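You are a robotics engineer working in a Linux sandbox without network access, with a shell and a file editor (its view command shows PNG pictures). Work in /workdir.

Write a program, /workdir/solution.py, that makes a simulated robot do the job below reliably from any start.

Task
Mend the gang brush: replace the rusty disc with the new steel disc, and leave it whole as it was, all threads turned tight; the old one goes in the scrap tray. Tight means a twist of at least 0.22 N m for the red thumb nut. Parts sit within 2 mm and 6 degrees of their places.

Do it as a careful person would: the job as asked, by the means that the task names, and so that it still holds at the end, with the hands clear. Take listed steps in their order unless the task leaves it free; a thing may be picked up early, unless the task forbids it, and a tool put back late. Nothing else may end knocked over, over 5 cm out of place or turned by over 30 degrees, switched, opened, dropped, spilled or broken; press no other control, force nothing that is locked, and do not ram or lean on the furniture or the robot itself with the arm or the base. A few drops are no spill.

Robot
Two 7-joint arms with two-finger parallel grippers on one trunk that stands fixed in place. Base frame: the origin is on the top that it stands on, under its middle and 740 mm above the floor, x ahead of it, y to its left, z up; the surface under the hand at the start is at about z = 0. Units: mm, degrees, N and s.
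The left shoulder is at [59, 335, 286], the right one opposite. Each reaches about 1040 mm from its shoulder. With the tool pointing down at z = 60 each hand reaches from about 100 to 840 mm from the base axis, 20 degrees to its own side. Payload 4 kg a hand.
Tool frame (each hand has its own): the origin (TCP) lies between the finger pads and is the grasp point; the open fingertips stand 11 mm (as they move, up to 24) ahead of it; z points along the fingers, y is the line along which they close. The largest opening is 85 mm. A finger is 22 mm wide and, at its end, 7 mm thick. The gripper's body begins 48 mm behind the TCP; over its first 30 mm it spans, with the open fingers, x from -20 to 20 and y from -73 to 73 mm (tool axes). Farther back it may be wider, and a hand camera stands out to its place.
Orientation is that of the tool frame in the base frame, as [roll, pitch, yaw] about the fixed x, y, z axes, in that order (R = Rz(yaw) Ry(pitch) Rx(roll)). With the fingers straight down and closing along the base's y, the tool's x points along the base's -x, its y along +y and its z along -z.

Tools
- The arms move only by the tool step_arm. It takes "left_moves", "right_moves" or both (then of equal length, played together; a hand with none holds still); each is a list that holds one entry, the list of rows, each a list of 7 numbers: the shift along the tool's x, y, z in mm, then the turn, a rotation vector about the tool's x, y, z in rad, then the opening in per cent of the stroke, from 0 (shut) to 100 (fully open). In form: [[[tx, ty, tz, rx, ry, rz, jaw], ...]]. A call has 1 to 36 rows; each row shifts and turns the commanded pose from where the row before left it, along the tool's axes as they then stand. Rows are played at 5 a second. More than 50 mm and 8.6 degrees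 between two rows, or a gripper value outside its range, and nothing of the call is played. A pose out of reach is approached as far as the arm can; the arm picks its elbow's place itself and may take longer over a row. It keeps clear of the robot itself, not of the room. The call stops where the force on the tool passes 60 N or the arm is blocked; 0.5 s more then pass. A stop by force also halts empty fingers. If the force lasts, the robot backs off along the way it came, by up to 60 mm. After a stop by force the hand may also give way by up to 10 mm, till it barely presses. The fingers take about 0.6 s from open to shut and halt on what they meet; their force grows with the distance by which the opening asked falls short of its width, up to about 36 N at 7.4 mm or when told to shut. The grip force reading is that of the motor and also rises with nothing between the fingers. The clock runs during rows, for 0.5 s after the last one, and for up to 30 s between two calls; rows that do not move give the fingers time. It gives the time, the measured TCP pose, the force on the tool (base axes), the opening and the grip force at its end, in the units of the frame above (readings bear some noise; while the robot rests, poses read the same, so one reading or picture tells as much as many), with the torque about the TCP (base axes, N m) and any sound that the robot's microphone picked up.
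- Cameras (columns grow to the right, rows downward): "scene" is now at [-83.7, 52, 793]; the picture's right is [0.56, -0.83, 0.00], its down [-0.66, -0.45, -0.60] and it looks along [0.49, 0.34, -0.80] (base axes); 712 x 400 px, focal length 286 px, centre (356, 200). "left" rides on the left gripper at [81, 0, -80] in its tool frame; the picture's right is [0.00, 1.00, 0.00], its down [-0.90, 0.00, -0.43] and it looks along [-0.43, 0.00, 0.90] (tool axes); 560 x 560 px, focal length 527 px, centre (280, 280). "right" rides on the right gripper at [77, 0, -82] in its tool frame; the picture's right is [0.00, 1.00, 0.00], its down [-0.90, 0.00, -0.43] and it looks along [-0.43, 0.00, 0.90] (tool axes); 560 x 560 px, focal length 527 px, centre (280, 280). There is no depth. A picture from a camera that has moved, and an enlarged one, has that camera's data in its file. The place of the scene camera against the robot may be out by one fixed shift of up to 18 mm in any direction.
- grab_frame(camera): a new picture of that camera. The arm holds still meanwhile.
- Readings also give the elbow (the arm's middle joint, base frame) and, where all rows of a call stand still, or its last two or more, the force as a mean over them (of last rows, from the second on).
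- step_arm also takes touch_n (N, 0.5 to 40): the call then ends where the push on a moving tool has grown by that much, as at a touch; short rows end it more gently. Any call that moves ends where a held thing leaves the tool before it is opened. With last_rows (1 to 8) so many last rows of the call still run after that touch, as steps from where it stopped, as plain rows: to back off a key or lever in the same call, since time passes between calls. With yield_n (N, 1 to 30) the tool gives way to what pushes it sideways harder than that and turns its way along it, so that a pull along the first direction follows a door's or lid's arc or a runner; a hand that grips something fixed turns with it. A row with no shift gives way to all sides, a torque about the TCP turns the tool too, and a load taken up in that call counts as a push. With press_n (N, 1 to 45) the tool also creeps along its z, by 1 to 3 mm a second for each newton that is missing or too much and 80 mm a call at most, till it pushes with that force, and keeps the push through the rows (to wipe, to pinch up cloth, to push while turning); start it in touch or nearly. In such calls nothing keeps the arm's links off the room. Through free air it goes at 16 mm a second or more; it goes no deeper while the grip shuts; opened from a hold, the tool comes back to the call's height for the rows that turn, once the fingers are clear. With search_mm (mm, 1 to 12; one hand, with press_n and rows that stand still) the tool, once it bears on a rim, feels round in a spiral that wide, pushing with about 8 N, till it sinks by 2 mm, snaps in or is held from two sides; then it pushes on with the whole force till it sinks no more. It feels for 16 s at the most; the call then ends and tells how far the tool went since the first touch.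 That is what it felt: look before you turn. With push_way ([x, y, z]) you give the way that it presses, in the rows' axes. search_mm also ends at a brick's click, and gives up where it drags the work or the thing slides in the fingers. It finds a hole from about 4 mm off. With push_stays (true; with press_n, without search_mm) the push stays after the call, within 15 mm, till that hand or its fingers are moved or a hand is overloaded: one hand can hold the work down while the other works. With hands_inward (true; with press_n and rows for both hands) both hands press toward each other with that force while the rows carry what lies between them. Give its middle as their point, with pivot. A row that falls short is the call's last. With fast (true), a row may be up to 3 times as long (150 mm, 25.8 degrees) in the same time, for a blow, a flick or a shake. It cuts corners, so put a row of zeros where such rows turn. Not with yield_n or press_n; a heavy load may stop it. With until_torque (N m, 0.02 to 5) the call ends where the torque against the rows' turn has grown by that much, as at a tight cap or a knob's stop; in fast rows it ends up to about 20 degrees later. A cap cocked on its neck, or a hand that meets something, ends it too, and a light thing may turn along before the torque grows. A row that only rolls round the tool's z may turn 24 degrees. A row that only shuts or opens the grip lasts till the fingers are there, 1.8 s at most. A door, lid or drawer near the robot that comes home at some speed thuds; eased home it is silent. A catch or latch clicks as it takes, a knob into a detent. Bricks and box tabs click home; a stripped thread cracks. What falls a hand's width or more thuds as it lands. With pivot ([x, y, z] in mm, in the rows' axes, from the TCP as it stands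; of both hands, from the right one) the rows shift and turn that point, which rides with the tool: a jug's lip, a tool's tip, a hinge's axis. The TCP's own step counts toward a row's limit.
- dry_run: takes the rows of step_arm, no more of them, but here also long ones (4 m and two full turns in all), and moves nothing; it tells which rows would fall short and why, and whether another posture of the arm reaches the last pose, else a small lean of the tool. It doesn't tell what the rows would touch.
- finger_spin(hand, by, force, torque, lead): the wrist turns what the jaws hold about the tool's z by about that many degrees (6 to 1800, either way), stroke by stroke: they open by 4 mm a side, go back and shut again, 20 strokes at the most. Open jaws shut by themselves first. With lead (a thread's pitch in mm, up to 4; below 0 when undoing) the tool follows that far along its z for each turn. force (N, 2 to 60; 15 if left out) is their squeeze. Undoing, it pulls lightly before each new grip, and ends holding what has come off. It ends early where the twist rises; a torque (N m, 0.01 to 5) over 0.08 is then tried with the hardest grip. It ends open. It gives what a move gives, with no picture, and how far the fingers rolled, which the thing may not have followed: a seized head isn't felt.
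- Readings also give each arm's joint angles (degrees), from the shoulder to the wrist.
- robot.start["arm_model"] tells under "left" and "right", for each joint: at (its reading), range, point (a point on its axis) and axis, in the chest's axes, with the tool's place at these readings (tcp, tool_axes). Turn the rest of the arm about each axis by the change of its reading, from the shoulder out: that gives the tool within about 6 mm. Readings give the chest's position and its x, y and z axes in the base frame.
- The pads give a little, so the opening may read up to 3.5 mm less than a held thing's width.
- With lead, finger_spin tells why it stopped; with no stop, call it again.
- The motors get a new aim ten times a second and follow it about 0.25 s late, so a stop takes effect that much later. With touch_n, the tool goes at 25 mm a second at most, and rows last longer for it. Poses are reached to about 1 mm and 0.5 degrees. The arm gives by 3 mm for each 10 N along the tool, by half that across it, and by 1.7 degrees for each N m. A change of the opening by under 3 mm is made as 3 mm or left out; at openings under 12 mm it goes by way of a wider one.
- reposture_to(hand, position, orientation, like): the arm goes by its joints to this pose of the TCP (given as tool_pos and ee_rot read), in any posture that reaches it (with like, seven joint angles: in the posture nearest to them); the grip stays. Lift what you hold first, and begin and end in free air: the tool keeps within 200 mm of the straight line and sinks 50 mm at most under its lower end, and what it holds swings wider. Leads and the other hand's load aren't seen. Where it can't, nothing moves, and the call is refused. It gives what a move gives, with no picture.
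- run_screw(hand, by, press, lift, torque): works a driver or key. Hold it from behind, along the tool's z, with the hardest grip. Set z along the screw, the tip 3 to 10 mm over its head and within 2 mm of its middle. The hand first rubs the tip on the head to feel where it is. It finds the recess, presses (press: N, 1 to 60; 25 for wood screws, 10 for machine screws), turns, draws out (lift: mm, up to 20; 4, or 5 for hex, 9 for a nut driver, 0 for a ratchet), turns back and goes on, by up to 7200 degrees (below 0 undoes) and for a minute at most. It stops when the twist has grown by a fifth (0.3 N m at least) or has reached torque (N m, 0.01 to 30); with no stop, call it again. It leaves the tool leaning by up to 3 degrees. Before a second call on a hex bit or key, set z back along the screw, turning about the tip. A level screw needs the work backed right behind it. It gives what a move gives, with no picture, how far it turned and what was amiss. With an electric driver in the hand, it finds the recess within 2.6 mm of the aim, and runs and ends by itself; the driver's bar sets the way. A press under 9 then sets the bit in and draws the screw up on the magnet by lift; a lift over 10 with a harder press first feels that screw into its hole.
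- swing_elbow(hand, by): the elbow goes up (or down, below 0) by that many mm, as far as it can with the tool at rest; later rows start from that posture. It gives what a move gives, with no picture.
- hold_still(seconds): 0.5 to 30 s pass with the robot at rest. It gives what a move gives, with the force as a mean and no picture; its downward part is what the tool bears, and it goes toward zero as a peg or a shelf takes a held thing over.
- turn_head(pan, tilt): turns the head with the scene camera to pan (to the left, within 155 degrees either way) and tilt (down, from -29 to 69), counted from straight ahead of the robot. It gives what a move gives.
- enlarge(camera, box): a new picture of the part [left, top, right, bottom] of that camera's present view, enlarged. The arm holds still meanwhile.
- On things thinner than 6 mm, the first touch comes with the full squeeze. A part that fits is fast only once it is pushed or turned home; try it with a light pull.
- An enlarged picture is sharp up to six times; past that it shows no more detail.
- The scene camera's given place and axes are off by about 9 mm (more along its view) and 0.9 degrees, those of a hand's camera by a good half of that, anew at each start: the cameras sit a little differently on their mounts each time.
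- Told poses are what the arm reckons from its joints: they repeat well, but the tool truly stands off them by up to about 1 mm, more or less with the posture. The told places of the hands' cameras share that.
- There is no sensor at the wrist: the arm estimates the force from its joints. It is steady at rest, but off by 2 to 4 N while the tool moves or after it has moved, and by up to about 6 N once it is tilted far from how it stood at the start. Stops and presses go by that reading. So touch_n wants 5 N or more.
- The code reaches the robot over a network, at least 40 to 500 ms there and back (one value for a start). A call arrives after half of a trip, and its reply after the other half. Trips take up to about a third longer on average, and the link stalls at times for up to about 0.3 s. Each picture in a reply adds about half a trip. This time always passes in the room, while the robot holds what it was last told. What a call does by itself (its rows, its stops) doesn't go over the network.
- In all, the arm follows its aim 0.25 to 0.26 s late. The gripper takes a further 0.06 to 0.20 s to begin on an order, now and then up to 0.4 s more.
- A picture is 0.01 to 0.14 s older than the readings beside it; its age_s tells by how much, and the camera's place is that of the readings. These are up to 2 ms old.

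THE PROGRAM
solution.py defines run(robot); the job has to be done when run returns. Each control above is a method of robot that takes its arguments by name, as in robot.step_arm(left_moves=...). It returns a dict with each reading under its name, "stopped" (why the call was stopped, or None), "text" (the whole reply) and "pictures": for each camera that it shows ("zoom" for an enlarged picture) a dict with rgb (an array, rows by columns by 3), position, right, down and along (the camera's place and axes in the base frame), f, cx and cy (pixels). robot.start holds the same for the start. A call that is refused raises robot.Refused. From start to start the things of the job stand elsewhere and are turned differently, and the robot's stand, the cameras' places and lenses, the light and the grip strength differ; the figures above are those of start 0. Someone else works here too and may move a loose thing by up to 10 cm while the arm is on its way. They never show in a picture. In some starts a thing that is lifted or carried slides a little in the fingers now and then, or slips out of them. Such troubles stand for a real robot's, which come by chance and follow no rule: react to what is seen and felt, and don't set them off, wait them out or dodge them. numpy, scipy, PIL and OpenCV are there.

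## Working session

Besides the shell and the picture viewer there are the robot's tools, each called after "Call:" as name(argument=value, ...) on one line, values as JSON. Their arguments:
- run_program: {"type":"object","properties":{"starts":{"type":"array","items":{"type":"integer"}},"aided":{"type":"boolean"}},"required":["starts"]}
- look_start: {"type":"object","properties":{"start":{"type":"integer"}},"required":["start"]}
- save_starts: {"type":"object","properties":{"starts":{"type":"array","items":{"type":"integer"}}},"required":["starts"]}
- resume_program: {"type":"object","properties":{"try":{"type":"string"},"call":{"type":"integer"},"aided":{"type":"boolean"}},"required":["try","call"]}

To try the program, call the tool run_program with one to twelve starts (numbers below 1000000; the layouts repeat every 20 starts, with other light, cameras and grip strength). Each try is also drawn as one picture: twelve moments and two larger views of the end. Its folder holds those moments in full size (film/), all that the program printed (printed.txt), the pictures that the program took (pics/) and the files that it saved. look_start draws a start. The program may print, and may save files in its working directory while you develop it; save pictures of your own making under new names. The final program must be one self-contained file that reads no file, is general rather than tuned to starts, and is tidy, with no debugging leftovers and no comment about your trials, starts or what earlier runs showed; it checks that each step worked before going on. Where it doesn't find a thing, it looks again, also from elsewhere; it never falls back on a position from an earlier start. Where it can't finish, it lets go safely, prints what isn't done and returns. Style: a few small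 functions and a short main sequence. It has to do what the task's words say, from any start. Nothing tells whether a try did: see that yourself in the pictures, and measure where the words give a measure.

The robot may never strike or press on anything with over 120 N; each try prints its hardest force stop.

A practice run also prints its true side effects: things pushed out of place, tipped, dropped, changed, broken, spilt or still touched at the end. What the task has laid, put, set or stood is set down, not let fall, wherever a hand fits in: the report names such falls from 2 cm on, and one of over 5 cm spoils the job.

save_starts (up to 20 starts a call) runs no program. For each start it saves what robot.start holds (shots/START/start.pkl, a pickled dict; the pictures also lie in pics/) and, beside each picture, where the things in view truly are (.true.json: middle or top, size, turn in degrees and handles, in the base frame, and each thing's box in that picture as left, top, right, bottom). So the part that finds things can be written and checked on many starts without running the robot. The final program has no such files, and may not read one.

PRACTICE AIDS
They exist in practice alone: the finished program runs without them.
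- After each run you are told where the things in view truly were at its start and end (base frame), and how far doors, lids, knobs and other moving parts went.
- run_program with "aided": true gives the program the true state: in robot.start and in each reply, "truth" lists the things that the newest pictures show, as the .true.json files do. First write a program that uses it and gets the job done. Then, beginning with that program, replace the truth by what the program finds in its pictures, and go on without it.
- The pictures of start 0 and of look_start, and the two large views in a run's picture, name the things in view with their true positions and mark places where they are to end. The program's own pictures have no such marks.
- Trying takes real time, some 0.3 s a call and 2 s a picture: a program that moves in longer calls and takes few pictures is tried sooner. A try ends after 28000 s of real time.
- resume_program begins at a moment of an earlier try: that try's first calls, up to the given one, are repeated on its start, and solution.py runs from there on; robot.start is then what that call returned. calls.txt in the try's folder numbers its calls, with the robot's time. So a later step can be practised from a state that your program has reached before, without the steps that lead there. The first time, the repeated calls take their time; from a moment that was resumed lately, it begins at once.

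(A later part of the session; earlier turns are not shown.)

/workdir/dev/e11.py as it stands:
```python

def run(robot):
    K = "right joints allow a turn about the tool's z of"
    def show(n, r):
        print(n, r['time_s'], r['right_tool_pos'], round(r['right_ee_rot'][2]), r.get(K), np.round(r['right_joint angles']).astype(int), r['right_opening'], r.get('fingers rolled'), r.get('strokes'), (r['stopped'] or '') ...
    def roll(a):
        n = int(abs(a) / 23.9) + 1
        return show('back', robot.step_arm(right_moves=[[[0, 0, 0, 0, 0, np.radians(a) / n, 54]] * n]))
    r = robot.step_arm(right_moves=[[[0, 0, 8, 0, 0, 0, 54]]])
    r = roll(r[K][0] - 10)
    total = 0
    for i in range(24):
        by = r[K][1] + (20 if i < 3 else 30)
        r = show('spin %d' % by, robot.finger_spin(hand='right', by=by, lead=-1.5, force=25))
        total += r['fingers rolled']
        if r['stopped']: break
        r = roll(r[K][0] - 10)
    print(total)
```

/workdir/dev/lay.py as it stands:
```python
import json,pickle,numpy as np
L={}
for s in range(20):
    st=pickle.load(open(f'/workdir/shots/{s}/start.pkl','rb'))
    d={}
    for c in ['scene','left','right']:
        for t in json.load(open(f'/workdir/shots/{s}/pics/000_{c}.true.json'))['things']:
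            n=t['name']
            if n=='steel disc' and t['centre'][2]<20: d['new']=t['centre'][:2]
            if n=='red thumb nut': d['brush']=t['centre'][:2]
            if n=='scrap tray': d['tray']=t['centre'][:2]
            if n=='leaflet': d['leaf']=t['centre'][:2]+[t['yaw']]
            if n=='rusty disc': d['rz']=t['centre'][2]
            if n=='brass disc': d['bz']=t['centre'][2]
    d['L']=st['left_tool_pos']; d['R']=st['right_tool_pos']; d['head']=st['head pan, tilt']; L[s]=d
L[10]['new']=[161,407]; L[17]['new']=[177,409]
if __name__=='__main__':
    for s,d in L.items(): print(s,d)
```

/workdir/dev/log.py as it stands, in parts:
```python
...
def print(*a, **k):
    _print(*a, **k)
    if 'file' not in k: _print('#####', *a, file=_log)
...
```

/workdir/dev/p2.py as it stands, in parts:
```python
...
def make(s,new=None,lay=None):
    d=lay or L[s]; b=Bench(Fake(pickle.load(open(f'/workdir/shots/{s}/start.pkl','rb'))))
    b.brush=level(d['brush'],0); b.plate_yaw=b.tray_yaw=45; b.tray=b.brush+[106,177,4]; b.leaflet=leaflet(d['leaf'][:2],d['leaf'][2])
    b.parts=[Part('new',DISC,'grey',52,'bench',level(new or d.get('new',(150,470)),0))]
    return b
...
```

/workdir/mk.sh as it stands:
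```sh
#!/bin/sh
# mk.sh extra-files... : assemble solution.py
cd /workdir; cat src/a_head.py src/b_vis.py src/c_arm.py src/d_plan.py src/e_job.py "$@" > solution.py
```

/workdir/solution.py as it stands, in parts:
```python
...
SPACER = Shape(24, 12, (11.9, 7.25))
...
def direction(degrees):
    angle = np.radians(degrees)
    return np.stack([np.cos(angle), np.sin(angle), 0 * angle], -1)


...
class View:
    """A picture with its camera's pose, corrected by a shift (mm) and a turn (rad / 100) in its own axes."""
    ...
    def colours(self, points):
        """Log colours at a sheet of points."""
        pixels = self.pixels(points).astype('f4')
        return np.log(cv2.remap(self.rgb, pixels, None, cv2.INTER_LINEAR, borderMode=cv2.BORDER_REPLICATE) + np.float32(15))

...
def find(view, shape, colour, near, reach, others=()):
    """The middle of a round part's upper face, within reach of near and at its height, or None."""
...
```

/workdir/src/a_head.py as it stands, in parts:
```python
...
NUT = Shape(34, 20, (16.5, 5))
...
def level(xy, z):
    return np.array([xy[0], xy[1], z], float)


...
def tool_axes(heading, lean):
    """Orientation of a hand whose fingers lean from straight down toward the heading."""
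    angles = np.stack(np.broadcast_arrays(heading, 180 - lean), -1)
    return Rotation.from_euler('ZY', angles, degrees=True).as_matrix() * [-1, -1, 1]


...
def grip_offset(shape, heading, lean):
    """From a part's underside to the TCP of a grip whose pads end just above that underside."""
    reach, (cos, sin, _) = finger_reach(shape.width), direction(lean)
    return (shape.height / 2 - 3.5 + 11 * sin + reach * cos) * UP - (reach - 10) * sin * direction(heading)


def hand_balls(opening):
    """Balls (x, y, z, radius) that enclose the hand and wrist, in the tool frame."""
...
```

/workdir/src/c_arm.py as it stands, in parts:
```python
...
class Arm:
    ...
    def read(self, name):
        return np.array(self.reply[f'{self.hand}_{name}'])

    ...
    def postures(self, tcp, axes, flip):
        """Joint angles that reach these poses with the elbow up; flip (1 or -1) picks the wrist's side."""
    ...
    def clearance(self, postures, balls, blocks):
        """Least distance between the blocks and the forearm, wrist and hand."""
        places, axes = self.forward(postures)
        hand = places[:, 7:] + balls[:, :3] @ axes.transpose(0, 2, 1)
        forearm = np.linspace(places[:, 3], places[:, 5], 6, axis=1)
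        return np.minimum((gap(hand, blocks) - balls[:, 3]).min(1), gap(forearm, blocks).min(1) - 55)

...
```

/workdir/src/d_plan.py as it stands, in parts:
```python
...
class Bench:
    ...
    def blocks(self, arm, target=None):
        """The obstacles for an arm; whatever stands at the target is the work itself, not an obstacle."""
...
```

Call:
resume_program(try="020_start15", call=48, aided=true)

```text
start 15: the program crashed; ended at 144 s after 3 calls; force stops 0; side effects: none; picture: runs/022_start15/film.png
truly, at the start (base frame, mm): steel disc middle [44.0, 140.0, 6.0], turned 71.0 degrees; brass disc middle [148.0, 247.0, 82.0], turned -135.0 degrees; steel disc middle [148.0, 247.0, 106.0], turned -135.0 degrees; red thumb nut middle [148.0, 247.0, 122.0], turned -135.0 degrees; rusty disc middle [148.0, 247.0, 58.0], turned -135.0 degrees; scrap top [255.0, 424.0, 4.0], turned -135.0 degrees; leaflet middle [340.0, 6.0, 133.0], turned -136.0 degrees; brass impeller middle [523.0, 523.0, 9.0], turned -135.0 degrees; seal carton middle [438.0, 608.0, 10.0], turned -51.0 degrees; scrap tray middle [255.0, 424.0, 15.0], turned -135.0 degrees
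truly, at the end (base frame, mm): steel disc middle [44.0, 140.0, 6.0], turned 71.0 degrees; brass disc middle [148.0, 247.0, 82.0], turned -135.0 degrees; steel disc middle [148.0, 247.0, 106.0], turned -135.0 degrees; red thumb nut middle [148.0, 247.0, 123.0], turned 78.0 degrees; rusty disc middle [148.0, 247.0, 58.0], turned -135.0 degrees; scrap top [255.0, 424.0, 4.0], turned -135.0 degrees; scrap tray middle [255.0, 424.0, 15.0], turned -135.0 degrees; leaflet middle [340.0, 6.0, 133.0], turned -136.0 degrees
back 135.7 [148.5, 248.0, 143.5] -100 [10.0, -120.0] [  96   47   30   70  -24   69 -166] 45.5 None None 
spin -100 143.5 [147.8, 247.6, 143.1] 0 None [ 83  45   3  70  -3  66 -80] 49.9 -100.0 2 
Traceback (most recent call last):
  File "solution.py", line 864, in run
    r = roll(r[K][0] - 10)
             ~^^^
KeyError: "right joints allow a turn about the tool's z of"
```

```bash
cd /workdir && python - <<'EOF'
p='dev/e11.py'; s=open(p).read()
s=s.replace("""        r = roll(r[K][0] - 10)
    print""","""        r = roll(-r['fingers rolled'])
    print""").replace("by = r[K][1] + (20 if i < 3 else 30)","by = r[K][1] + 20")
open(p,'w').write(s)
EOF
sh mk.sh dev/e11.py
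```

```text
(no output)
```

Call:
resume_program(try="020_start15", call=48, aided=true)

```text
start 15: the program ran to its end; ended at 447 s after 50 calls; force stops 0; side effects: none; picture: runs/023_start15/film.png
truly, at the start (base frame, mm): steel disc middle [44.0, 140.0, 6.0], turned 71.0 degrees; brass disc middle [148.0, 247.0, 82.0], turned -135.0 degrees; steel disc middle [148.0, 247.0, 106.0], turned -135.0 degrees; red thumb nut middle [148.0, 247.0, 122.0], turned -135.0 degrees; rusty disc middle [148.0, 247.0, 58.0], turned -135.0 degrees; scrap top [255.0, 424.0, 4.0], turned -135.0 degrees; leaflet middle [340.0, 6.0, 133.0], turned -136.0 degrees; brass impeller middle [523.0, 523.0, 9.0], turned -135.0 degrees; seal carton middle [438.0, 608.0, 10.0], turned -51.0 degrees; scrap tray middle [255.0, 424.0, 15.0], turned -135.0 degrees
truly, at the end (base frame, mm): steel disc middle [44.0, 140.0, 6.0], turned 71.0 degrees; brass disc middle [148.0, 247.0, 82.0], turned -135.0 degrees; steel disc middle [148.0, 247.0, 106.0], turned -135.0 degrees; red thumb nut middle [148.0, 247.0, 128.0], turned 4.0 degrees; rusty disc middle [148.0, 247.0, 58.0], turned -135.0 degrees; scrap top [255.0, 424.0, 4.0], turned -135.0 degrees; scrap tray middle [255.0, 424.0, 15.0], turned -135.0 degrees; leaflet middle [340.0, 6.0, 133.0], turned -136.0 degrees
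180.0] [ 105   52   51   70  -39   75 -166] 46.0 None None 
spin -160 364.3 [148.0, 247.2, 152.1] 49 None [ 77  45  -7  69   5  66 -36] 49.9 -160.0 2 
back 365.3 [148.1, 247.3, 151.9] 38 [150.0, -30.0] [ 81  44  -1  69   0  66 -43] 46.0 None None 
spin -10 370.3 [148.1, 247.4, 152.0] 48 None [ 80  44  -3  69   2  66 -35] 50.8 -10.0 1 
back 373.9 [147.6, 247.3, 152.3] 38 [150.0, -30.0] [ 56  58 -62  68  50  80 -74] 46.0 None None 
spin -10 378.6 [147.8, 247.1, 152.3] 48 None [ 56  58 -60  68  48  79 -63] 50.4 -10.0 1 
back 380.0 [147.6, 247.5, 152.2] 38 [150.0, -30.0] [ 57  57 -58  68  46  78 -72] 46.5 None None 
spin -10 385.0 [147.9, 247.2, 152.3] 48 None [ 57  56 -56  68  45  77 -61] 49.2 -10.0 1 
back 386.4 [148.1, 247.3, 152.1] 38 [150.0, -30.0] [ 58  55 -54  68  43  76 -70] 46.0 None None 
spin -10 391.4 [148.0, 247.2, 152.1] 48 None [ 58  55 -53  68  42  76 -60] 50.8 -10.0 1 
back 392.8 [148.2, 247.2, 152.5] 38 [150.0, -30.0] [ 59  54 -50  68  40  75 -68] 46.0 None None 
spin -10 397.7 [148.1, 247.4, 152.5] 48 None [ 59  54 -49  68  39  75 -58] 50.4 -10.0 1 
back 399.1 [148.3, 247.2, 152.4] 38 [150.0, -30.0] [ 60  53 -47  68  37  74 -67] 45.5 None None 
spin -10 404.4 [148.2, 247.4, 152.5] 48 None [ 60  52 -46  68  36  74 -56] 49.2 -10.0 1 
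back 405.8 [147.9, 247.4, 152.2] 38 [150.0, -30.0] [ 61  52 -44  68  34  73 -65] 46.0 None None 
spin -10 410.8 [148.1, 247.2, 152.2] 48 None [ 62  52 -43  68  34  73 -55] 50.8 -10.0 1 
back 412.2 [148.6, 247.2, 152.1] 38 [150.0, -30.0] [ 62  51 -41  68  32  72 -63] 45.5 None None 
spin -10 417.2 [148.4, 247.5, 152.2] 48 None [ 63  51 -40  68  32  72 -54] 50.4 -10.0 1 
back 419.9 [147.9, 247.8, 152.4] 38 [150.0, -30.0] [ 54  63 -71  67  58  85 -77] 45.5 None None 
spin -10 424.9 [148.2, 247.4, 152.6] 48 None [ 54  62 -68  67  55  84 -66] 49.2 -10.0 1 
back 426.2 [148.4, 247.5, 152.3] 38 [150.0, -30.0] [ 55  60 -66  67  53  82 -75] 46.0 None None 
spin -10 431.2 [148.4, 247.6, 152.3] 48 None [ 55  60 -64  67  51  81 -64] 50.8 -10.0 1 
back 434.3 [148.0, 247.3, 152.7] 38 [90.0, -30.0] [  55   82 -108   67   89  109  -85] 45.5 None None 
spin -10 439.0 [148.0, 247.4, 152.8] 48 None [  54   79 -102   67   84  105  -75] 50.8 -10.0 1 
back 440.4 [147.9, 247.5, 153.1] 38 [90.0, -30.0] [ 53  76 -96  67  79 101 -84] 45.5 None None 
spin -10 445.4 [148.0, 247.3, 152.9] 48 None [ 53  73 -91  67  75  98 -73] 49.2 -10.0 1 
back 446.8 [147.8, 247.5, 152.6] 38 [150.0, -30.0] [ 53  72 -90  67  74  97 -82] 46.0 None None 
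-1470.0
```

```bash
cd /workdir && head -30 runs/023_start15/printed.txt | cut -c1-160
```

```text
back 135.7 [148.5, 248.0, 143.5] -100 [10.0, -120.0] [  96   47   30   70  -24   69 -166] 45.5 None None 
spin -100 143.5 [147.8, 247.6, 143.1] 0 None [ 83  45   3  70  -3  66 -80] 49.9 -100.0 2 
back 145.6 [147.7, 247.7, 142.9] -100 [0.0, -120.0] [ 105   52   50   70  -39   74 -156] 46.0 None None 
spin -100 160.6 [148.4, 247.6, 143.8] -1 None [ 81  45  -1  69   1  66 -83] 50.8 -100.0 2 
back 162.7 [148.4, 247.3, 143.6] -101 [0.0, -130.0] [ 105   52   50   71  -39   74 -157] 46.0 None None 
spin -110 180.8 [148.5, 247.6, 144.3] 8 None [ 79  45  -4  70   3  65 -75] 50.4 -110.0 2 
back 183.1 [147.9, 248.3, 144.0] -102 [0.0, -130.0] [ 104   52   49   70  -38   74 -159] 46.5 None None 
spin -110 201.1 [147.9, 247.3, 145.2] 7 None [ 79  45  -5  69   4  66 -77] 50.8 -110.0 2 
back 203.4 [147.8, 247.5, 145.3] -103 [0.0, -130.0] [ 104   51   49   71  -38   74 -160] 46.0 None None 
spin -110 221.4 [148.2, 247.5, 146.1] 6 None [ 79  45  -5  69   4  66 -78] 50.4 -110.0 2 
back 223.7 [147.7, 247.8, 146.0] -104 [0.0, -130.0] [ 104   51   49   71  -38   74 -160] 45.5 None None 
spin -110 241.7 [148.2, 247.6, 146.6] 5 None [ 79  45  -5  69   3  66 -79] 49.9 -110.0 2 
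back 244.0 [147.1, 247.6, 146.0] -105 [0.0, -130.0] [ 104   52   50   70  -38   74 -162] 46.0 None None 
spin -110 262.4 [148.5, 247.5, 147.9] 4 None [ 79  45  -4  69   4  66 -80] 50.8 -110.0 2 
back 264.7 [148.3, 247.5, 148.4] -106 [0.0, -130.0] [ 105   51   50   70  -38   74 -163] 45.5 None None 
spin -110 282.6 [147.8, 247.3, 148.8] 3 None [ 80  45  -2  69   2  66 -80] 50.8 -110.0 2 
back 285.0 [147.4, 247.9, 149.6] -107 [0.0, -130.0] [ 105   52   51   70  -39   75 -163] 45.5 None None 
spin -110 302.8 [148.3, 247.2, 150.1] 2 None [ 83  45   3  69  -2  66 -78] 49.2 -110.0 2 
back 305.2 [148.1, 246.8, 150.1] -108 [0.0, -130.0] [ 104   51   49   70  -37   75 -165] 46.0 None None 
spin -110 322.9 [148.2, 247.4, 150.6] 0 None [ 83  44   3  69  -2  66 -79] 50.4 -110.0 2 
back 325.3 [147.7, 247.5, 150.9] -110 [0.0, -130.0] [ 105   51   50   71  -38   74 -166] 45.5 None None 
spin -110 343.1 [148.2, 247.4, 151.2] 0 None [ 83  44   4  69  -3  66 -79] 50.8 -110.0 2 
back 345.5 [147.9, 248.1, 151.0] -110 [0.0, -180.0] [ 105   52   51   70  -39   75 -166] 46.0 None None 
spin -160 364.3 [148.0, 247.2, 152.1] 49 None [ 77  45  -7  69   5  66 -36] 49.9 -160.0 2 
back 365.3 [148.1, 247.3, 151.9] 38 [150.0, -30.0] [ 81  44  -1  69   0  66 -43] 46.0 None None 
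spin -10 370.3 [148.1, 247.4, 152.0] 48 None [ 80  44  -3  69   2  66 -35] 50.8 -10.0 1 
back 373.9 [147.6, 247.3, 152.3] 38 [150.0, -30.0] [ 56  58 -62  68  50  80 -74] 46.0 None None 
spin -10 378.6 [147.8, 247.1, 152.3] 48 None [ 56  58 -60  68  48  79 -63] 50.4 -10.0 1 
back 380.0 [147.6, 247.5, 152.2] 38 [150.0, -30.0] [ 57  57 -58  68  46  78 -72] 46.5 None None 
spin -10 385.0 [147.9, 247.2, 152.3] 48 None [ 57  56 -56  68  45  77 -61] 49.2 -10.0 1 
```

```bash
cd /workdir && sh mk.sh && cd dev && cat > p3.py <<'EOF'
from p2 import *
for s in (5,15,1,11,0,2,12):
    b=make(s)
    for arm in b.arms:
      for flip in (1,):
        hs=np.arange(-180,180,10)
        tcp=level(b.brush,112)+grip_offset(NUT,hs,0)
        q=arm.postures(tcp,tool_axes(hs,0),flip)
        if (q[:,:5]<arm.range[:5,0]).any() or (q[:,:5]>arm.range[:5,1]).any() or q[0,3]<15: continue
        c=arm.clearance(q,hand_balls(46),b.blocks(arm,b.brush))
        print(s,arm.hand,' '.join('%d:%d'%(h,x)+('*' if abs(j)>165 else '') for h,x,j in zip(hs,c,q[:,6])))
print(b.arms[0].range.T)
EOF
python p3.py; cd ..; grep -h "fing r" runs/017_start*/log.txt | cut -c1-200 | head -5
```

```text
5 right -180:16 -170:12 -160:10 -150:10 -140:13 -130:17 -120:23 -110:23* -100:20* -90:15* -80:11 -70:9 -60:10 -50:12 -40:16 -30:21 -20:23 -10:21 0:16 10:12 20:10 30:10 40:13 50:17 60:9 70:3 80:-2 90:-14 100:-23 110:-28 120:-28 130:-21 140:-11 150:0 160:4 170:11
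15 right -180:-5 -170:1 -160:8 -150:4 -140:1 -130:1 -120:3 -110:7* -100:13* -90:15* -80:13 -70:7 -60:3 -50:1 -40:1 -30:2 -20:6 -10:11 0:15 10:15 20:8 30:4 40:1 50:1 60:3 70:7 80:3 90:-4 100:-8 110:-19 120:-29 130:-36 140:-37 150:-32 160:-22 170:-9
1 right -180:-15 -170:-4 -160:4 -150:9 -140:17 -130:16 -120:13 -110:12* -100:13* -90:17* -80:22 -70:26 -60:26 -50:20 -40:15 -30:13 -20:12 -10:13 0:16 10:21 20:26 30:26 40:21 50:16 60:13 70:12 80:13 90:17 100:16 110:8 120:3 130:-6 140:-16 150:-24 160:-26 170:-23
11 right -180:0 -170:4 -160:12 -150:23 -140:32 -130:38 -120:45 -110:42* -100:39* -90:39* -80:41 -70:45 -60:50 -50:53 -40:50 -30:45 -20:41 -10:39 0:39 10:41 20:44 30:49 40:53 50:51 60:46 70:42 80:39 90:39 100:41 110:45 120:39 130:32 140:25 150:14 160:5 170:0
0 left -180:39* -170:38* -160:41* -150:48 -140:58 -130:67 -120:68 -110:68 -100:69 -90:70 -80:69 -70:61 -60:54 -50:50 -40:48 -30:48 -20:51 -10:56 0:62 10:71 20:70 30:69 40:68 50:67 60:68 70:68 80:69 90:71 100:72 110:75 120:78 130:76 140:70 150:61 160:51 170:43
2 left -180:109 -170:109* -160:109* -150:109* -140:109 -130:109 -120:109 -110:109 -100:109 -90:109 -80:109 -70:109 -60:109 -50:109 -40:109 -30:109 -20:109 -10:109 0:109 10:109 20:109 30:109 40:109 50:109 60:109 70:109 80:109 90:109 100:109 110:109 120:109 130:109 140:109 150:109 160:109 170:109
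12 left -180:109 -170:109 -160:109* -150:109* -140:109* -130:109 -120:109 -110:109 -100:109 -90:109 -80:109 -70:109 -60:109 -50:109 -40:109 -30:109 -20:109 -10:109 0:109 10:109 20:109 30:109 40:109 50:109 60:109 70:109 80:109 90:109 100:109 110:109 120:109 130:109 140:109 150:109 160:109 170:109
[[-175. -126. -175.    2. -175. -117. -175.]
 [ 175.  126.  175.  145.  175.  117.  175.]]
31 131.0 (172) fing r spin [183.4 282.8 146.5] F [-0.2 -0.2 -0.1] o 50.5 q [ 70  53 -23  56  19  74  -9] rolled -521.0 7
39 218.4 (273) fing r spin [183.4 282.7 145.9] F [-0.6 -1.   0.7] o 50.5 q [ 71  52 -18  57  16  73  -7] rolled -600.0 7
47 305.1 (370) fing r spin [183.7 283.2 150.1] F [-1.3 -0.5  0.7] o 50.8 q [ 71  52 -18  56  15  73  -6] rolled -590.0 7
55 375.9 (453) fing r spin [183.8 282.  155.8] F [-0.4  0.6 -0.1] o 32.9 q [ 71  52 -19  56  16  74  -7] rolled -470.0 6 STOP it has come off its thread and is still held
29 134.2 (186) fing r spin [148.3 247.6 147.6] F [-0.3 -1.3 -0.4] o 49.7 q [ 73  46 -16  69  12  67 -50] rolled -471.0 7
```

```bash
cd /workdir/dev && cat > v4.py <<'EOF'
import sys,glob,json; sys.path.insert(0,'/workdir')
from solution import *
from lay import L
from PIL import Image
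def load(f):
    j=json.load(open(f[:-4]+'.json')); j=j.get('camera',j) if isinstance(j.get('camera'),dict) else j
    return j
f=sorted(glob.glob('/workdir/runs/019_start0/pics/*left.png'))[3]; print(load(f))
EOF
python v4.py; sed -n 1,12p v2.py
```

```text
{'position': [254.8, 348.5, 291.9], 'right': [-1.0, -0.0007, -0.0047], 'down': [0.0005, 0.9684, -0.2493], 'along': [0.0047, -0.2493, -0.9684], 'f': 526.9, 'cx': 280.0, 'cy': 280.0, 'age_s': 0.053}
import sys; sys.path.insert(0,'/workdir')
from solution import *
import pickle,glob,json,time
np.set_printoptions(precision=2,suppress=True,linewidth=200)
d='/workdir/runs/007_start1/pics/'
def load(n):
    j=json.load(open(d+n+'_right.json')); j={k:np.array(v) if isinstance(v,list) else v for k,v in j.items()}; j['rgb']=cv2.imread(d+n+'_right.png')[...,::-1].copy(); return j
st=pickle.load(open('/workdir/shots/1/start.pkl','rb'))
m=calibrate(st['pictures']['right'],np.array(st['right_tool_pos']),Rotation.from_euler('xyz',st['right_ee_rot'],degrees=True).as_matrix(),85.2)
C=(183.85,282.84)
for n,sh,c in [('195',SPINDLE,(*C,127)),('182',SPINDLE,(*C,127)),('134',SPINDLE,(*C,127)),('132',SPACER,(*C,100)),('134',SPACER,(*C,100)),('138',SPACER,(*C,161)),('149',DISC,(*C,88)),('151',DISC,(*C,88)),('154',DISC,(*C,163)),('161',DISC,(70,191,12)),('164',SPACER,(*C,76)),('166',SPACER,(*C,76)),('170',SPACER,(*C,161)),
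  ('174',DISC,(70,191,12)),('174',DISC,(138,165,12)),('174',SPACER,(90,120,12)),('176',SPACER,(90,120,12)),('176',DISC,(138,165,12)),('143',DISC,(270,195,12)),('180',DISC,(*C,64)),('182',DISC,(*C,64)),('185',DISC,(*C,163)),('189',DISC,(290,460,16)),('192',DISC,(290,460,16)),('195',DISC,(290,460,16)),('112',NUT,(270,279,20)),('138',NUT,(270,279,20)),('143',NUT,(270,279,20)),('104',NUT,(*C,141)),('195',DISC,(*C,64)),('180',SPACER,(*C,76)),('149',SPACER,(*C,100))]:
```

```bash
cd /workdir/dev && cat > v4.py <<'EOF'
import sys,glob,json; sys.path.insert(0,'/workdir')
from solution import *
from lay import L
def load(f):
    j=json.load(open(f[:-4]+'.json')); j={k:np.array(v) if isinstance(v,list) else v for k,v in j.items()}; j['rgb']=cv2.imread(f)[...,::-1].copy(); return j
out=[]
for run in sorted(glob.glob('/workdir/runs/019*')+glob.glob('/workdir/runs/020*')):
    s=int(run.split('start')[1]); br=L[s%20]['brush']
    for f in sorted(glob.glob(run+'/pics/*t.png')):
        v=View(load(f))
        if norm(v.at[:2]-br)>30: continue
        for z in (76,100,145):
            if v.at[2]-z<60: continue
            t=find(v,SPACER,'grey',level(br,z),10)
            if t is None: continue
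            ring=t+9.5*direction(np.arange(0,360,10.))[None]
            lum=np.exp(v.colours(ring).mean(2)).mean()-15
            out.append((round(float(lum)),s,f[-13:-4],z,int(np.median(v.rgb.max(2))),int(np.percentile(v.rgb.max(2),80))))
out.sort(); print(len(out)); print(out[:5]); print([o for o in out if o[0]>62])
EOF
python v4.py
```

```text
787
[(39, 6, '264_right', 100, 134, 156), (39, 17, '/153_left', 100, 122, 147), (40, 6, '122_right', 76, 113, 134), (40, 6, '317_right', 100, 121, 141), (40, 17, '/113_left', 76, 133, 160)]
[(63, 0, '/109_left', 76, 156, 199), (63, 1, '284_right', 76, 148, 175), (63, 10, '/276_left', 76, 144, 172), (63, 12, '/103_left', 100, 171, 188), (63, 15, '326_right', 76, 140, 163), (63, 15, '336_right', 76, 142, 165), (64, 0, '/319_left', 100, 147, 184), (64, 10, '/115_left', 100, 151, 178), (64, 10, '/278_left', 76, 141, 169), (64, 10, '/333_left', 76, 144, 173), (64, 12, '/105_left', 100, 178, 195), (64, 12, '/140_left', 100, 175, 192), (64, 17, '/300_left', 100, 138, 165), (65, 2, '/283_left', 100, 156, 172), (65, 12, '/300_left', 76, 177, 197), (65, 15, '360_right', 76, 141, 173), (66, 3, '/385_left', 76, 140, 160), (66, 10, '/329_left', 76, 137, 165), (66, 15, '358_right', 76, 142, 173), (66, 17, '/260_left', 76, 130, 158), (66, 17, '/294_left', 76, 130, 155), (66, 17, '/298_left', 76, 126, 151), (67, 2, '/304_left', 76, 147, 164), (67, 2, '/312_left', 76, 144, 161), (67, 6, '264_right', 76, 134, 156), (67, 12, '/098_left', 76, 176, 195), (67, 12, '/300_left', 100, 177, 197), (67, 15, '330_right', 76, 148, 172), (67, 15, '368_right', 76, 150, 183), (68, 1, '282_right', 76, 149, 176), (68, 3, '/281_left', 100, 138, 158), (68, 3, '/379_left', 76, 141, 162), (68, 12, '/140_left', 76, 175, 192), (68, 12, '/237_left', 145, 192, 214), (69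, 12, '/098_left', 100, 176, 195), (69, 12, '/285_left', 100, 175, 193), (69, 15, '276_right', 100, 147, 172), (70, 3, '/241_left', 76, 131, 150), (70, 15, '272_right', 100, 149, 173), (70, 17, '/298_left', 100, 126, 151), (71, 0, '/109_left', 145, 156, 199), (71, 1, '252_right', 76, 139, 167), (71, 2, '/264_left', 100, 134, 149), (71, 3, '/283_left', 100, 140, 160), (71, 5, '306_right', 76, 123, 153), (71, 17, '/296_left', 100, 126, 151), (72, 2, '/109_left', 76, 163, 183), (72, 15, '274_right', 100, 144, 168), (73, 1, '225_right', 100, 148, 175), (73, 12, '/283_left', 76, 169, 186), (73, 15, '366_right', 100, 132, 161), (73, 17, '/290_left', 76, 135, 162), (74, 0, '/105_left', 145, 135, 159), (74, 2, '/262_left', 100, 147, 164), (74, 3, '/377_left', 76, 146, 167), (74, 12, '/318_left', 76, 163, 179), (74, 17, '/290_left', 100, 135, 162), (75, 0, '/305_left', 145, 143, 183), (75, 1, '225_right', 76, 148, 175), (75, 1, '250_right', 76, 130, 156), (75, 1, '258_right', 76, 130, 157), (75, 12, '/283_left', 100, 169, 186), (75, 15, '280_right', 100, 154, 179), (75, 17, '/292_left', 100, 130, 156), (76, 5, '223_right', 100, 136, 165), (77, 15, '360_right', 100, 141, 173), (77, 17, '/300_left', 76, 138, 165), (78, 1, '256_right', 76, 141, 169), (78, 15, '278_right', 100, 151, 176), (78, 15, '358_right', 100, 142, 173), (78, 17, '/207_left', 76, 140, 169), (79, 2, '/239_left', 100, 138, 153), (79, 5, '300_right', 76, 125, 154), (79, 10, '/250_left', 100, 137, 162), (80, 0, '/219_left', 76, 148, 190), (80, 1, '254_right', 76, 143, 172), (80, 2, '/306_left', 100, 139, 156), (80, 3, '/381_left', 76, 137, 157), (81, 2, '/241_left', 100, 139, 154), (81, 3, '/247_left', 76, 130, 149), (81, 3, '/281_left', 76, 138, 158), (81, 5, '308_right', 76, 132, 162), (82, 2, '/235_left', 100, 146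, 161), (82, 2, '/237_left', 100, 143, 158), (82, 2, '/302_left', 100, 143, 160), (82, 5, '302_right', 76, 127, 157), (82, 12, '/235_left', 100, 170, 189), (82, 17, '/232_left', 100, 115, 138), (83, 1, '312_right', 76, 126, 149), (84, 0, '/219_left', 100, 148, 190), (84, 0, '/300_left', 100, 150, 185), (84, 1, '310_right', 76, 133, 157), (84, 3, '/283_left', 76, 140, 160), (84, 3, '/383_left', 76, 144, 165), (84, 10, '/252_left', 100, 145, 171), (84, 15, '364_right', 100, 148, 180), (84, 15, '368_right', 100, 150, 183), (85, 1, '248_right', 76, 152, 183), (86, 3, '/249_left', 76, 142, 162), (86, 5, '200_right', 76, 134, 165), (86, 5, '304_right', 76, 132, 162), (86, 10, '/339_left', 76, 155, 185), (87, 2, '/312_left', 100, 144, 161), (87, 3, '/239_left', 76, 143, 164), (87, 10, '/229_left', 76, 140, 168), (88, 1, '308_right', 76, 142, 168), (88, 3, '/245_left', 76, 144, 165), (89, 0, '/081_left', 76, 131, 157), (89, 2, '/304_left', 100, 147, 164), (90, 2, '/308_left', 100, 159, 178), (90, 5, '198_right', 76, 126, 155), (91, 15, '244_right', 100, 135, 164), (91, 17, '/230_left', 100, 125, 150), (92, 2, '/239_left', 76, 138, 153), (92, 5, '310_right', 76, 136, 167), (93, 2, '/310_left', 100, 156, 174), (93, 10, '/250_left', 76, 137, 162), (93, 13, '/221_left', 76, 172, 196), (93, 15, '252_right', 100, 140, 171), (94, 15, '244_right', 76, 135, 164), (94, 15, '246_right', 100, 141, 172), (94, 17, '/238_left', 100, 131, 157), (95, 5, '204_right', 76, 130, 160), (95, 17, '/236_left', 100, 131, 157), (96, 2, '/210_left', 76, 138, 154), (96, 17, '/084_left', 76, 135, 156), (96, 17, '/228_left', 100, 134, 160), (97, 2, '/235_left', 76, 146, 161), (97, 15, '242_right', 76, 142, 173), (98, 2, '/214_left', 76, 141, 158), (98, 3, '/243_left', 76, 148, 170), (98, 15, '248_right', 76,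 137, 167), (98, 15, '248_right', 100, 137, 167), (98, 15, '362_right', 100, 147, 180), (99, 2, '/260_left', 100, 141, 156), (99, 10, '/231_left', 76, 146, 175), (100, 2, '/216_left', 100, 157, 175), (101, 10, '/252_left', 76, 145, 171), (101, 15, '246_right', 76, 141, 172), (101, 15, '250_right', 76, 144, 175), (101, 15, '252_right', 76, 140, 171), (102, 17, '/232_left', 76, 115, 138), (103, 1, '206_right', 76, 142, 172), (103, 2, '/241_left', 76, 139, 154), (103, 15, '126_right', 76, 134, 160), (105, 12, '/216_left', 76, 171, 191), (105, 12, '/235_left', 76, 170, 189), (105, 13, '/225_left', 76, 173, 197), (105, 15, '242_right', 100, 142, 173), (105, 15, '250_right', 100, 144, 175), (106, 17, '/091_left', 76, 121, 143), (107, 0, '/249_left', 100, 133, 166), (107, 2, '/214_left', 100, 141, 158), (108, 2, '/216_left', 76, 157, 175), (108, 6, '372_right', 76, 136, 157), (108, 17, '/234_left', 76, 125, 150), (109, 2, '/212_left', 76, 155, 173), (109, 6, '370_right', 76, 132, 153), (109, 17, '/093_left', 76, 118, 140), (109, 17, '/320_left', 100, 136, 162), (110, 2, '/237_left', 76, 143, 158), (110, 5, '202_right', 76, 135, 166), (111, 0, '/241_left', 100, 140, 175), (111, 3, '/379_left', 100, 141, 162), (112, 0, '/081_left', 100, 131, 157), (112, 17, '/228_left', 76, 134, 160), (113, 12, '/320_left', 76, 180, 198), (114, 1, '204_right', 76, 153, 185), (114, 1, '312_right', 100, 126, 149), (114, 3, '/392_left', 76, 127, 146), (114, 12, '/214_left', 76, 176, 196), (114, 12, '/237_left', 100, 192, 214), (117, 17, '/230_left', 76, 125, 150), (117, 17, '/236_left', 76, 131, 157), (118, 0, '/092_left', 76, 145, 178), (118, 2, '/212_left', 100, 155, 173), (119, 6, '239_right', 76, 131, 152), (120, 1, '310_right', 100, 133, 157), (120, 3, '/381_left', 100, 137, 157), (120, 10, '/079_left',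 76, 139, 166), (121, 10, '/335_left', 100, 128, 154), (121, 17, '/207_left', 100, 140, 169), (122, 0, '/323_left', 76, 141, 172), (122, 15, '373_right', 76, 128, 153), (123, 0, '/251_left', 100, 133, 168), (123, 3, '/385_left', 100, 140, 160), (123, 17, '/238_left', 76, 131, 157), (124, 2, '/210_left', 100, 138, 154), (124, 17, '/322_left', 100, 134, 160), (125, 0, '/247_left', 100, 139, 175), (125, 2, '/088_left', 76, 143, 163), (125, 10, '/337_left', 100, 134, 162), (125, 13, '/229_left', 76, 172, 197), (125, 17, '/209_left', 100, 121, 147), (126, 3, '/377_left', 100, 146, 167), (126, 3, '/383_left', 100, 144, 165), (126, 3, '/387_left', 100, 145, 166), (127, 0, '/245_left', 100, 138, 173), (127, 2, '/090_left', 76, 149, 170), (128, 2, '/083_left', 76, 150, 169), (128, 3, '/081_left', 76, 149, 168), (129, 10, '/085_left', 76, 126, 151), (129, 10, '/331_left', 100, 137, 165), (130, 12, '/237_left', 76, 192, 214), (130, 13, '/072_left', 76, 173, 198), (130, 17, '/326_left', 76, 138, 164), (131, 0, '/243_left', 100, 140, 176), (131, 2, '/317_left', 76, 148, 168), (131, 10, '/329_left', 100, 137, 165), (132, 1, '308_right', 100, 142, 168), (132, 3, '/085_left', 76, 138, 160), (133, 3, '/087_left', 76, 138, 160), (134, 1, '082_right', 76, 152, 170), (134, 12, '/079_left', 76, 167, 187), (135, 15, '276_right', 76, 147, 172), (136, 3, '/247_left', 100, 130, 149), (136, 10, '/198_left', 100, 135, 162), (136, 10, '/333_left', 100, 144, 173), (137, 0, '/249_left', 76, 133, 166), (138, 0, '/090_left', 76, 166, 205), (138, 3, '/241_left', 100, 131, 150), (138, 10, '/099_left', 76, 130, 155), (138, 13, '/219_left', 76, 168, 191), (138, 13, '/227_left', 76, 168, 192), (139, 5, '306_right', 100, 123, 153), (140, 5, '300_right', 100, 125, 154), (140, 6, '370_right', 100, 132, 153), (140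, 10, '/083_left', 76, 131, 155), (140, 13, '/078_left', 76, 170, 196), (141, 10, '/095_left', 76, 134, 159), (142, 5, '302_right', 100, 127, 157), (142, 15, '132_right', 76, 141, 169), (144, 6, '372_right', 100, 136, 157), (144, 10, '/101_left', 76, 137, 164), (145, 5, '315_right', 76, 130, 156), (145, 15, '130_right', 76, 141, 169), (146, 0, '/241_left', 76, 140, 175), (146, 10, '/339_left', 100, 155, 185), (147, 1, '091_right', 76, 133, 157), (149, 1, '089_right', 76, 143, 168), (149, 5, '308_right', 100, 132, 162), (149, 17, '/084_left', 100, 135, 156), (150, 1, '316_right', 76, 143, 167), (150, 3, '/239_left', 100, 143, 164), (150, 3, '/249_left', 100, 142, 162), (150, 13, '/076_left', 76, 171, 197), (151, 13, '/223_left', 76, 179, 204), (151, 15, '274_right', 76, 144, 168), (152, 1, '206_right', 100, 142, 172), (152, 3, '/245_left', 100, 144, 165), (152, 5, '208_right', 100, 126, 151), (152, 12, '/318_left', 100, 163, 179), (152, 12, '/325_left', 76, 168, 187), (153, 0, '/251_left', 76, 133, 168), (153, 0, '/323_left', 100, 141, 172), (153, 1, '204_right', 100, 153, 185), (153, 13, '/227_left', 100, 168, 192), (154, 5, '304_right', 100, 132, 162), (154, 10, '/229_left', 100, 140, 168), (154, 10, '/344_left', 76, 151, 178), (154, 12, '/320_left', 100, 180, 198), (154, 13, '/221_left', 100, 172, 196), (154, 13, '/225_left', 100, 173, 197), (154, 13, '/229_left', 100, 172, 197), (155, 5, '310_right', 100, 136, 167), (155, 12, '/083_left', 76, 164, 182), (155, 13, '/219_left', 100, 168, 191), (155, 15, '278_right', 76, 151, 176), (156, 2, '/184_left', 76, 138, 159), (156, 3, '/243_left', 100, 148, 170), (156, 5, '085_right', 76, 130, 156), (156, 5, '208_right', 76, 126, 151), (158, 0, '/092_left', 100, 145, 178), (159, 0, '/245_left', 76, 138, 173), (159, 3, '/254_left',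 76, 131, 150), (159, 10, '/231_left', 100, 146, 175), (159, 10, '/236_left', 100, 138, 165), (160, 0, '/243_left', 76, 140, 176), (160, 0, '/247_left', 76, 139, 175), (160, 3, '/254_left', 100, 131, 150), (160, 10, '/236_left', 76, 138, 165), (160, 15, '272_right', 76, 149, 173), (161, 2, '/220_left', 100, 139, 159), (161, 5, '182_right', 100, 130, 159), (161, 15, '280_right', 76, 154, 179), (162, 1, '188_right', 100, 139, 168), (162, 2, '/184_left', 100, 138, 159), (162, 3, '/223_left', 100, 131, 152), (163, 3, '/223_left', 76, 131, 152), (164, 5, '087_right', 76, 131, 159), (165, 1, '188_right', 76, 139, 168), (165, 12, '/085_left', 76, 180, 198), (166, 17, '/192_left', 76, 127, 153), (167, 5, '182_right', 76, 130, 159), (167, 5, '198_right', 100, 126, 155), (169, 0, '/090_left', 100, 166, 205), (169, 13, '/254_left', 76, 163, 188), (170, 5, '204_right', 100, 130, 160), (170, 6, '215_right', 76, 122, 145), (170, 15, '226_right', 76, 144, 173), (171, 3, '/392_left', 100, 127, 146), (171, 6, '215_right', 100, 122, 145), (171, 15, '226_right', 100, 144, 173), (171, 15, '373_right', 100, 128, 153), (171, 17, '/192_left', 100, 127, 153), (172, 2, '/083_left', 100, 150, 169), (172, 3, '/392_left', 145, 127, 146), (172, 13, '/254_left', 100, 163, 188), (172, 13, '/606_left', 76, 170, 196), (172, 17, '/091_left', 145, 121, 143), (174, 13, '/203_left', 76, 171, 198), (174, 13, '/606_left', 100, 170, 196), (174, 17, '/091_left', 100, 121, 143), (175, 5, '200_right', 100, 134, 165), (175, 17, '/093_left', 145, 118, 140), (176, 3, '/247_left', 145, 130, 149), (176, 5, '202_right', 100, 135, 166), (177, 1, '210_right', 100, 139, 164), (177, 13, '/203_left', 100, 171, 198), (178, 1, '210_right', 76, 139, 164), (178, 3, '/241_left', 145, 131, 150), (178, 12, '/186_left', 76, 165, 185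), (178, 13, '/234_left', 76, 173, 201), (178, 17, '/093_left', 100, 118, 140), (179, 17, '/214_left', 76, 134, 161), (180, 6, '087_right', 76, 147, 167), (181, 10, '/079_left', 100, 139, 166), (181, 13, '/234_left', 100, 173, 201), (182, 0, '/224_left', 76, 139, 174), (182, 17, '/214_left', 100, 134, 161), (183, 14, '382_right', 145, 139, 157), (184, 6, '376_right', 100, 128, 147), (184, 12, '/186_left', 100, 165, 185), (185, 1, '082_right', 100, 152, 170), (185, 3, '/085_left', 100, 138, 160), (185, 12, '/220_left', 76, 173, 195), (185, 15, '257_right', 100, 148, 175), (186, 1, '312_right', 145, 126, 149), (186, 3, '/087_left', 100, 138, 160), (186, 3, '/381_left', 145, 137, 157), (186, 6, '095_right', 100, 130, 152), (186, 13, '/072_left', 145, 173, 198), (187, 6, '243_right', 76, 134, 155), (187, 13, '/585_left', 76, 177, 204), (188, 3, '/385_left', 145, 140, 160), (188, 12, '/220_left', 100, 173, 195), (188, 17, '/209_left', 145, 121, 147), (189, 2, '/088_left', 100, 143, 163), (189, 6, '097_right', 100, 129, 152), (189, 6, '243_right', 100, 134, 155), (189, 13, '/585_left', 100, 177, 204), (190, 3, '/379_left', 145, 141, 162), (191, 3, '/249_left', 145, 142, 162), (191, 5, '079_right', 100, 139, 172), (192, 2, '/317_left', 100, 148, 168), (193, 3, '/239_left', 145, 143, 164), (194, 3, '/383_left', 145, 144, 165), (195, 0, '/224_left', 100, 139, 174), (195, 3, '/245_left', 145, 144, 165), (195, 3, '/387_left', 145, 145, 166), (195, 10, '/099_left', 145, 130, 155), (195, 15, '130_right', 100, 141, 169), (196, 1, '310_right', 145, 133, 157), (196, 10, '/085_left', 145, 126, 151), (197, 3, '/377_left', 145, 146, 167), (197, 10, '/335_left', 145, 128, 154), (197, 13, '/072_left', 100, 173, 198), (199, 10, '/085_left', 100, 126, 151), (200, 3, '/243_left', 145, 148, 170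), (200, 10, '/083_left', 145, 131, 155), (200, 10, '/095_left', 145, 134, 159), (201, 1, '091_right', 100, 133, 157), (201, 1, '316_right', 100, 143, 167), (201, 2, '/088_left', 145, 143, 163), (201, 15, '132_right', 100, 141, 169), (202, 10, '/099_left', 100, 130, 155), (204, 14, '211_right', 76, 151, 179), (205, 5, '306_right', 145, 123, 153), (205, 5, '315_right', 100, 130, 156), (205, 14, '211_right', 100, 151, 179), (205, 17, '/326_left', 145, 138, 164), (206, 10, '/083_left', 100, 131, 155), (206, 10, '/337_left', 145, 134, 162), (206, 17, '/326_left', 100, 138, 164), (207, 10, '/095_left', 100, 134, 159), (207, 14, '374_right', 145, 156, 178), (207, 14, '376_right', 145, 157, 179), (208, 1, '089_right', 100, 143, 168), (208, 5, '300_right', 145, 125, 154), (208, 12, '/079_left', 145, 167, 187), (208, 13, '/314_left', 76, 158, 178), (208, 14, '242_right', 76, 159, 182), (209, 1, '308_right', 145, 142, 168), (209, 2, '/317_left', 145, 148, 168), (210, 6, '087_right', 100, 147, 167), (210, 10, '/101_left', 145, 137, 164), (210, 10, '/331_left', 145, 137, 165), (210, 14, '242_right', 100, 159, 182), (210, 17, '/322_left', 145, 134, 160), (211, 10, '/329_left', 145, 137, 165), (212, 5, '302_right', 145, 127, 157), (212, 12, '/079_left', 100, 167, 187), (212, 13, '/357_left', 76, 158, 178), (212, 17, '/320_left', 145, 136, 162), (213, 0, '/204_left', 100, 152, 191), (213, 1, '206_right', 145, 142, 172), (213, 10, '/229_left', 145, 140, 168), (213, 13, '/078_left', 100, 170, 196), (213, 13, '/078_left', 145, 170, 196), (213, 13, '/314_left', 100, 158, 178), (213, 14, '093_right', 145, 159, 184), (214, 10, '/101_left', 100, 137, 164), (214, 13, '/397_left', 76, 161, 185), (215, 13, '/076_left', 145, 171, 197), (216, 13, '/076_left', 100, 171, 197), (216, 17, '/207_left',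 145, 140, 169), (217, 12, '/083_left', 145, 164, 182), (217, 13, '/357_left', 100, 158, 178), (217, 13, '/524_left', 76, 164, 184), (218, 12, '/083_left', 100, 164, 182), (218, 13, '/524_left', 100, 164, 184), (219, 5, '304_right', 145, 132, 162), (219, 5, '308_right', 145, 132, 162), (220, 10, '/344_left', 145, 151, 178), (220, 13, '/397_left', 100, 161, 185), (221, 10, '/231_left', 145, 146, 175), (221, 10, '/333_left', 145, 144, 173), (221, 15, '130_right', 145, 141, 169), (222, 5, '085_right', 100, 130, 156), (223, 12, '/325_left', 145, 168, 187), (223, 13, '/477_left', 76, 171, 193), (224, 12, '/325_left', 100, 168, 187), (225, 5, '310_right', 145, 136, 167), (225, 13, '/435_left', 76, 173, 194), (226, 1, '204_right', 145, 153, 185), (227, 13, '/477_left', 100, 171, 193), (228, 10, '/344_left', 100, 151, 178), (229, 5, '198_right', 145, 126, 155), (229, 13, '/435_left', 100, 173, 194), (231, 13, '/418_left', 145, 168, 188), (231, 13, '/497_left', 145, 177, 198), (231, 13, '/555_left', 145, 175, 195), (232, 12, '/318_left', 145, 163, 179), (232, 13, '/414_left', 145, 171, 192), (234, 5, '204_right', 145, 130, 160), (235, 5, '087_right', 100, 131, 159), (235, 12, '/085_left', 145, 180, 198), (236, 10, '/339_left', 145, 155, 185), (236, 12, '/085_left', 100, 180, 198), (238, 5, '200_right', 145, 134, 165), (239, 5, '202_right', 145, 135, 166), (252, 12, '/320_left', 145, 180, 198)]
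```

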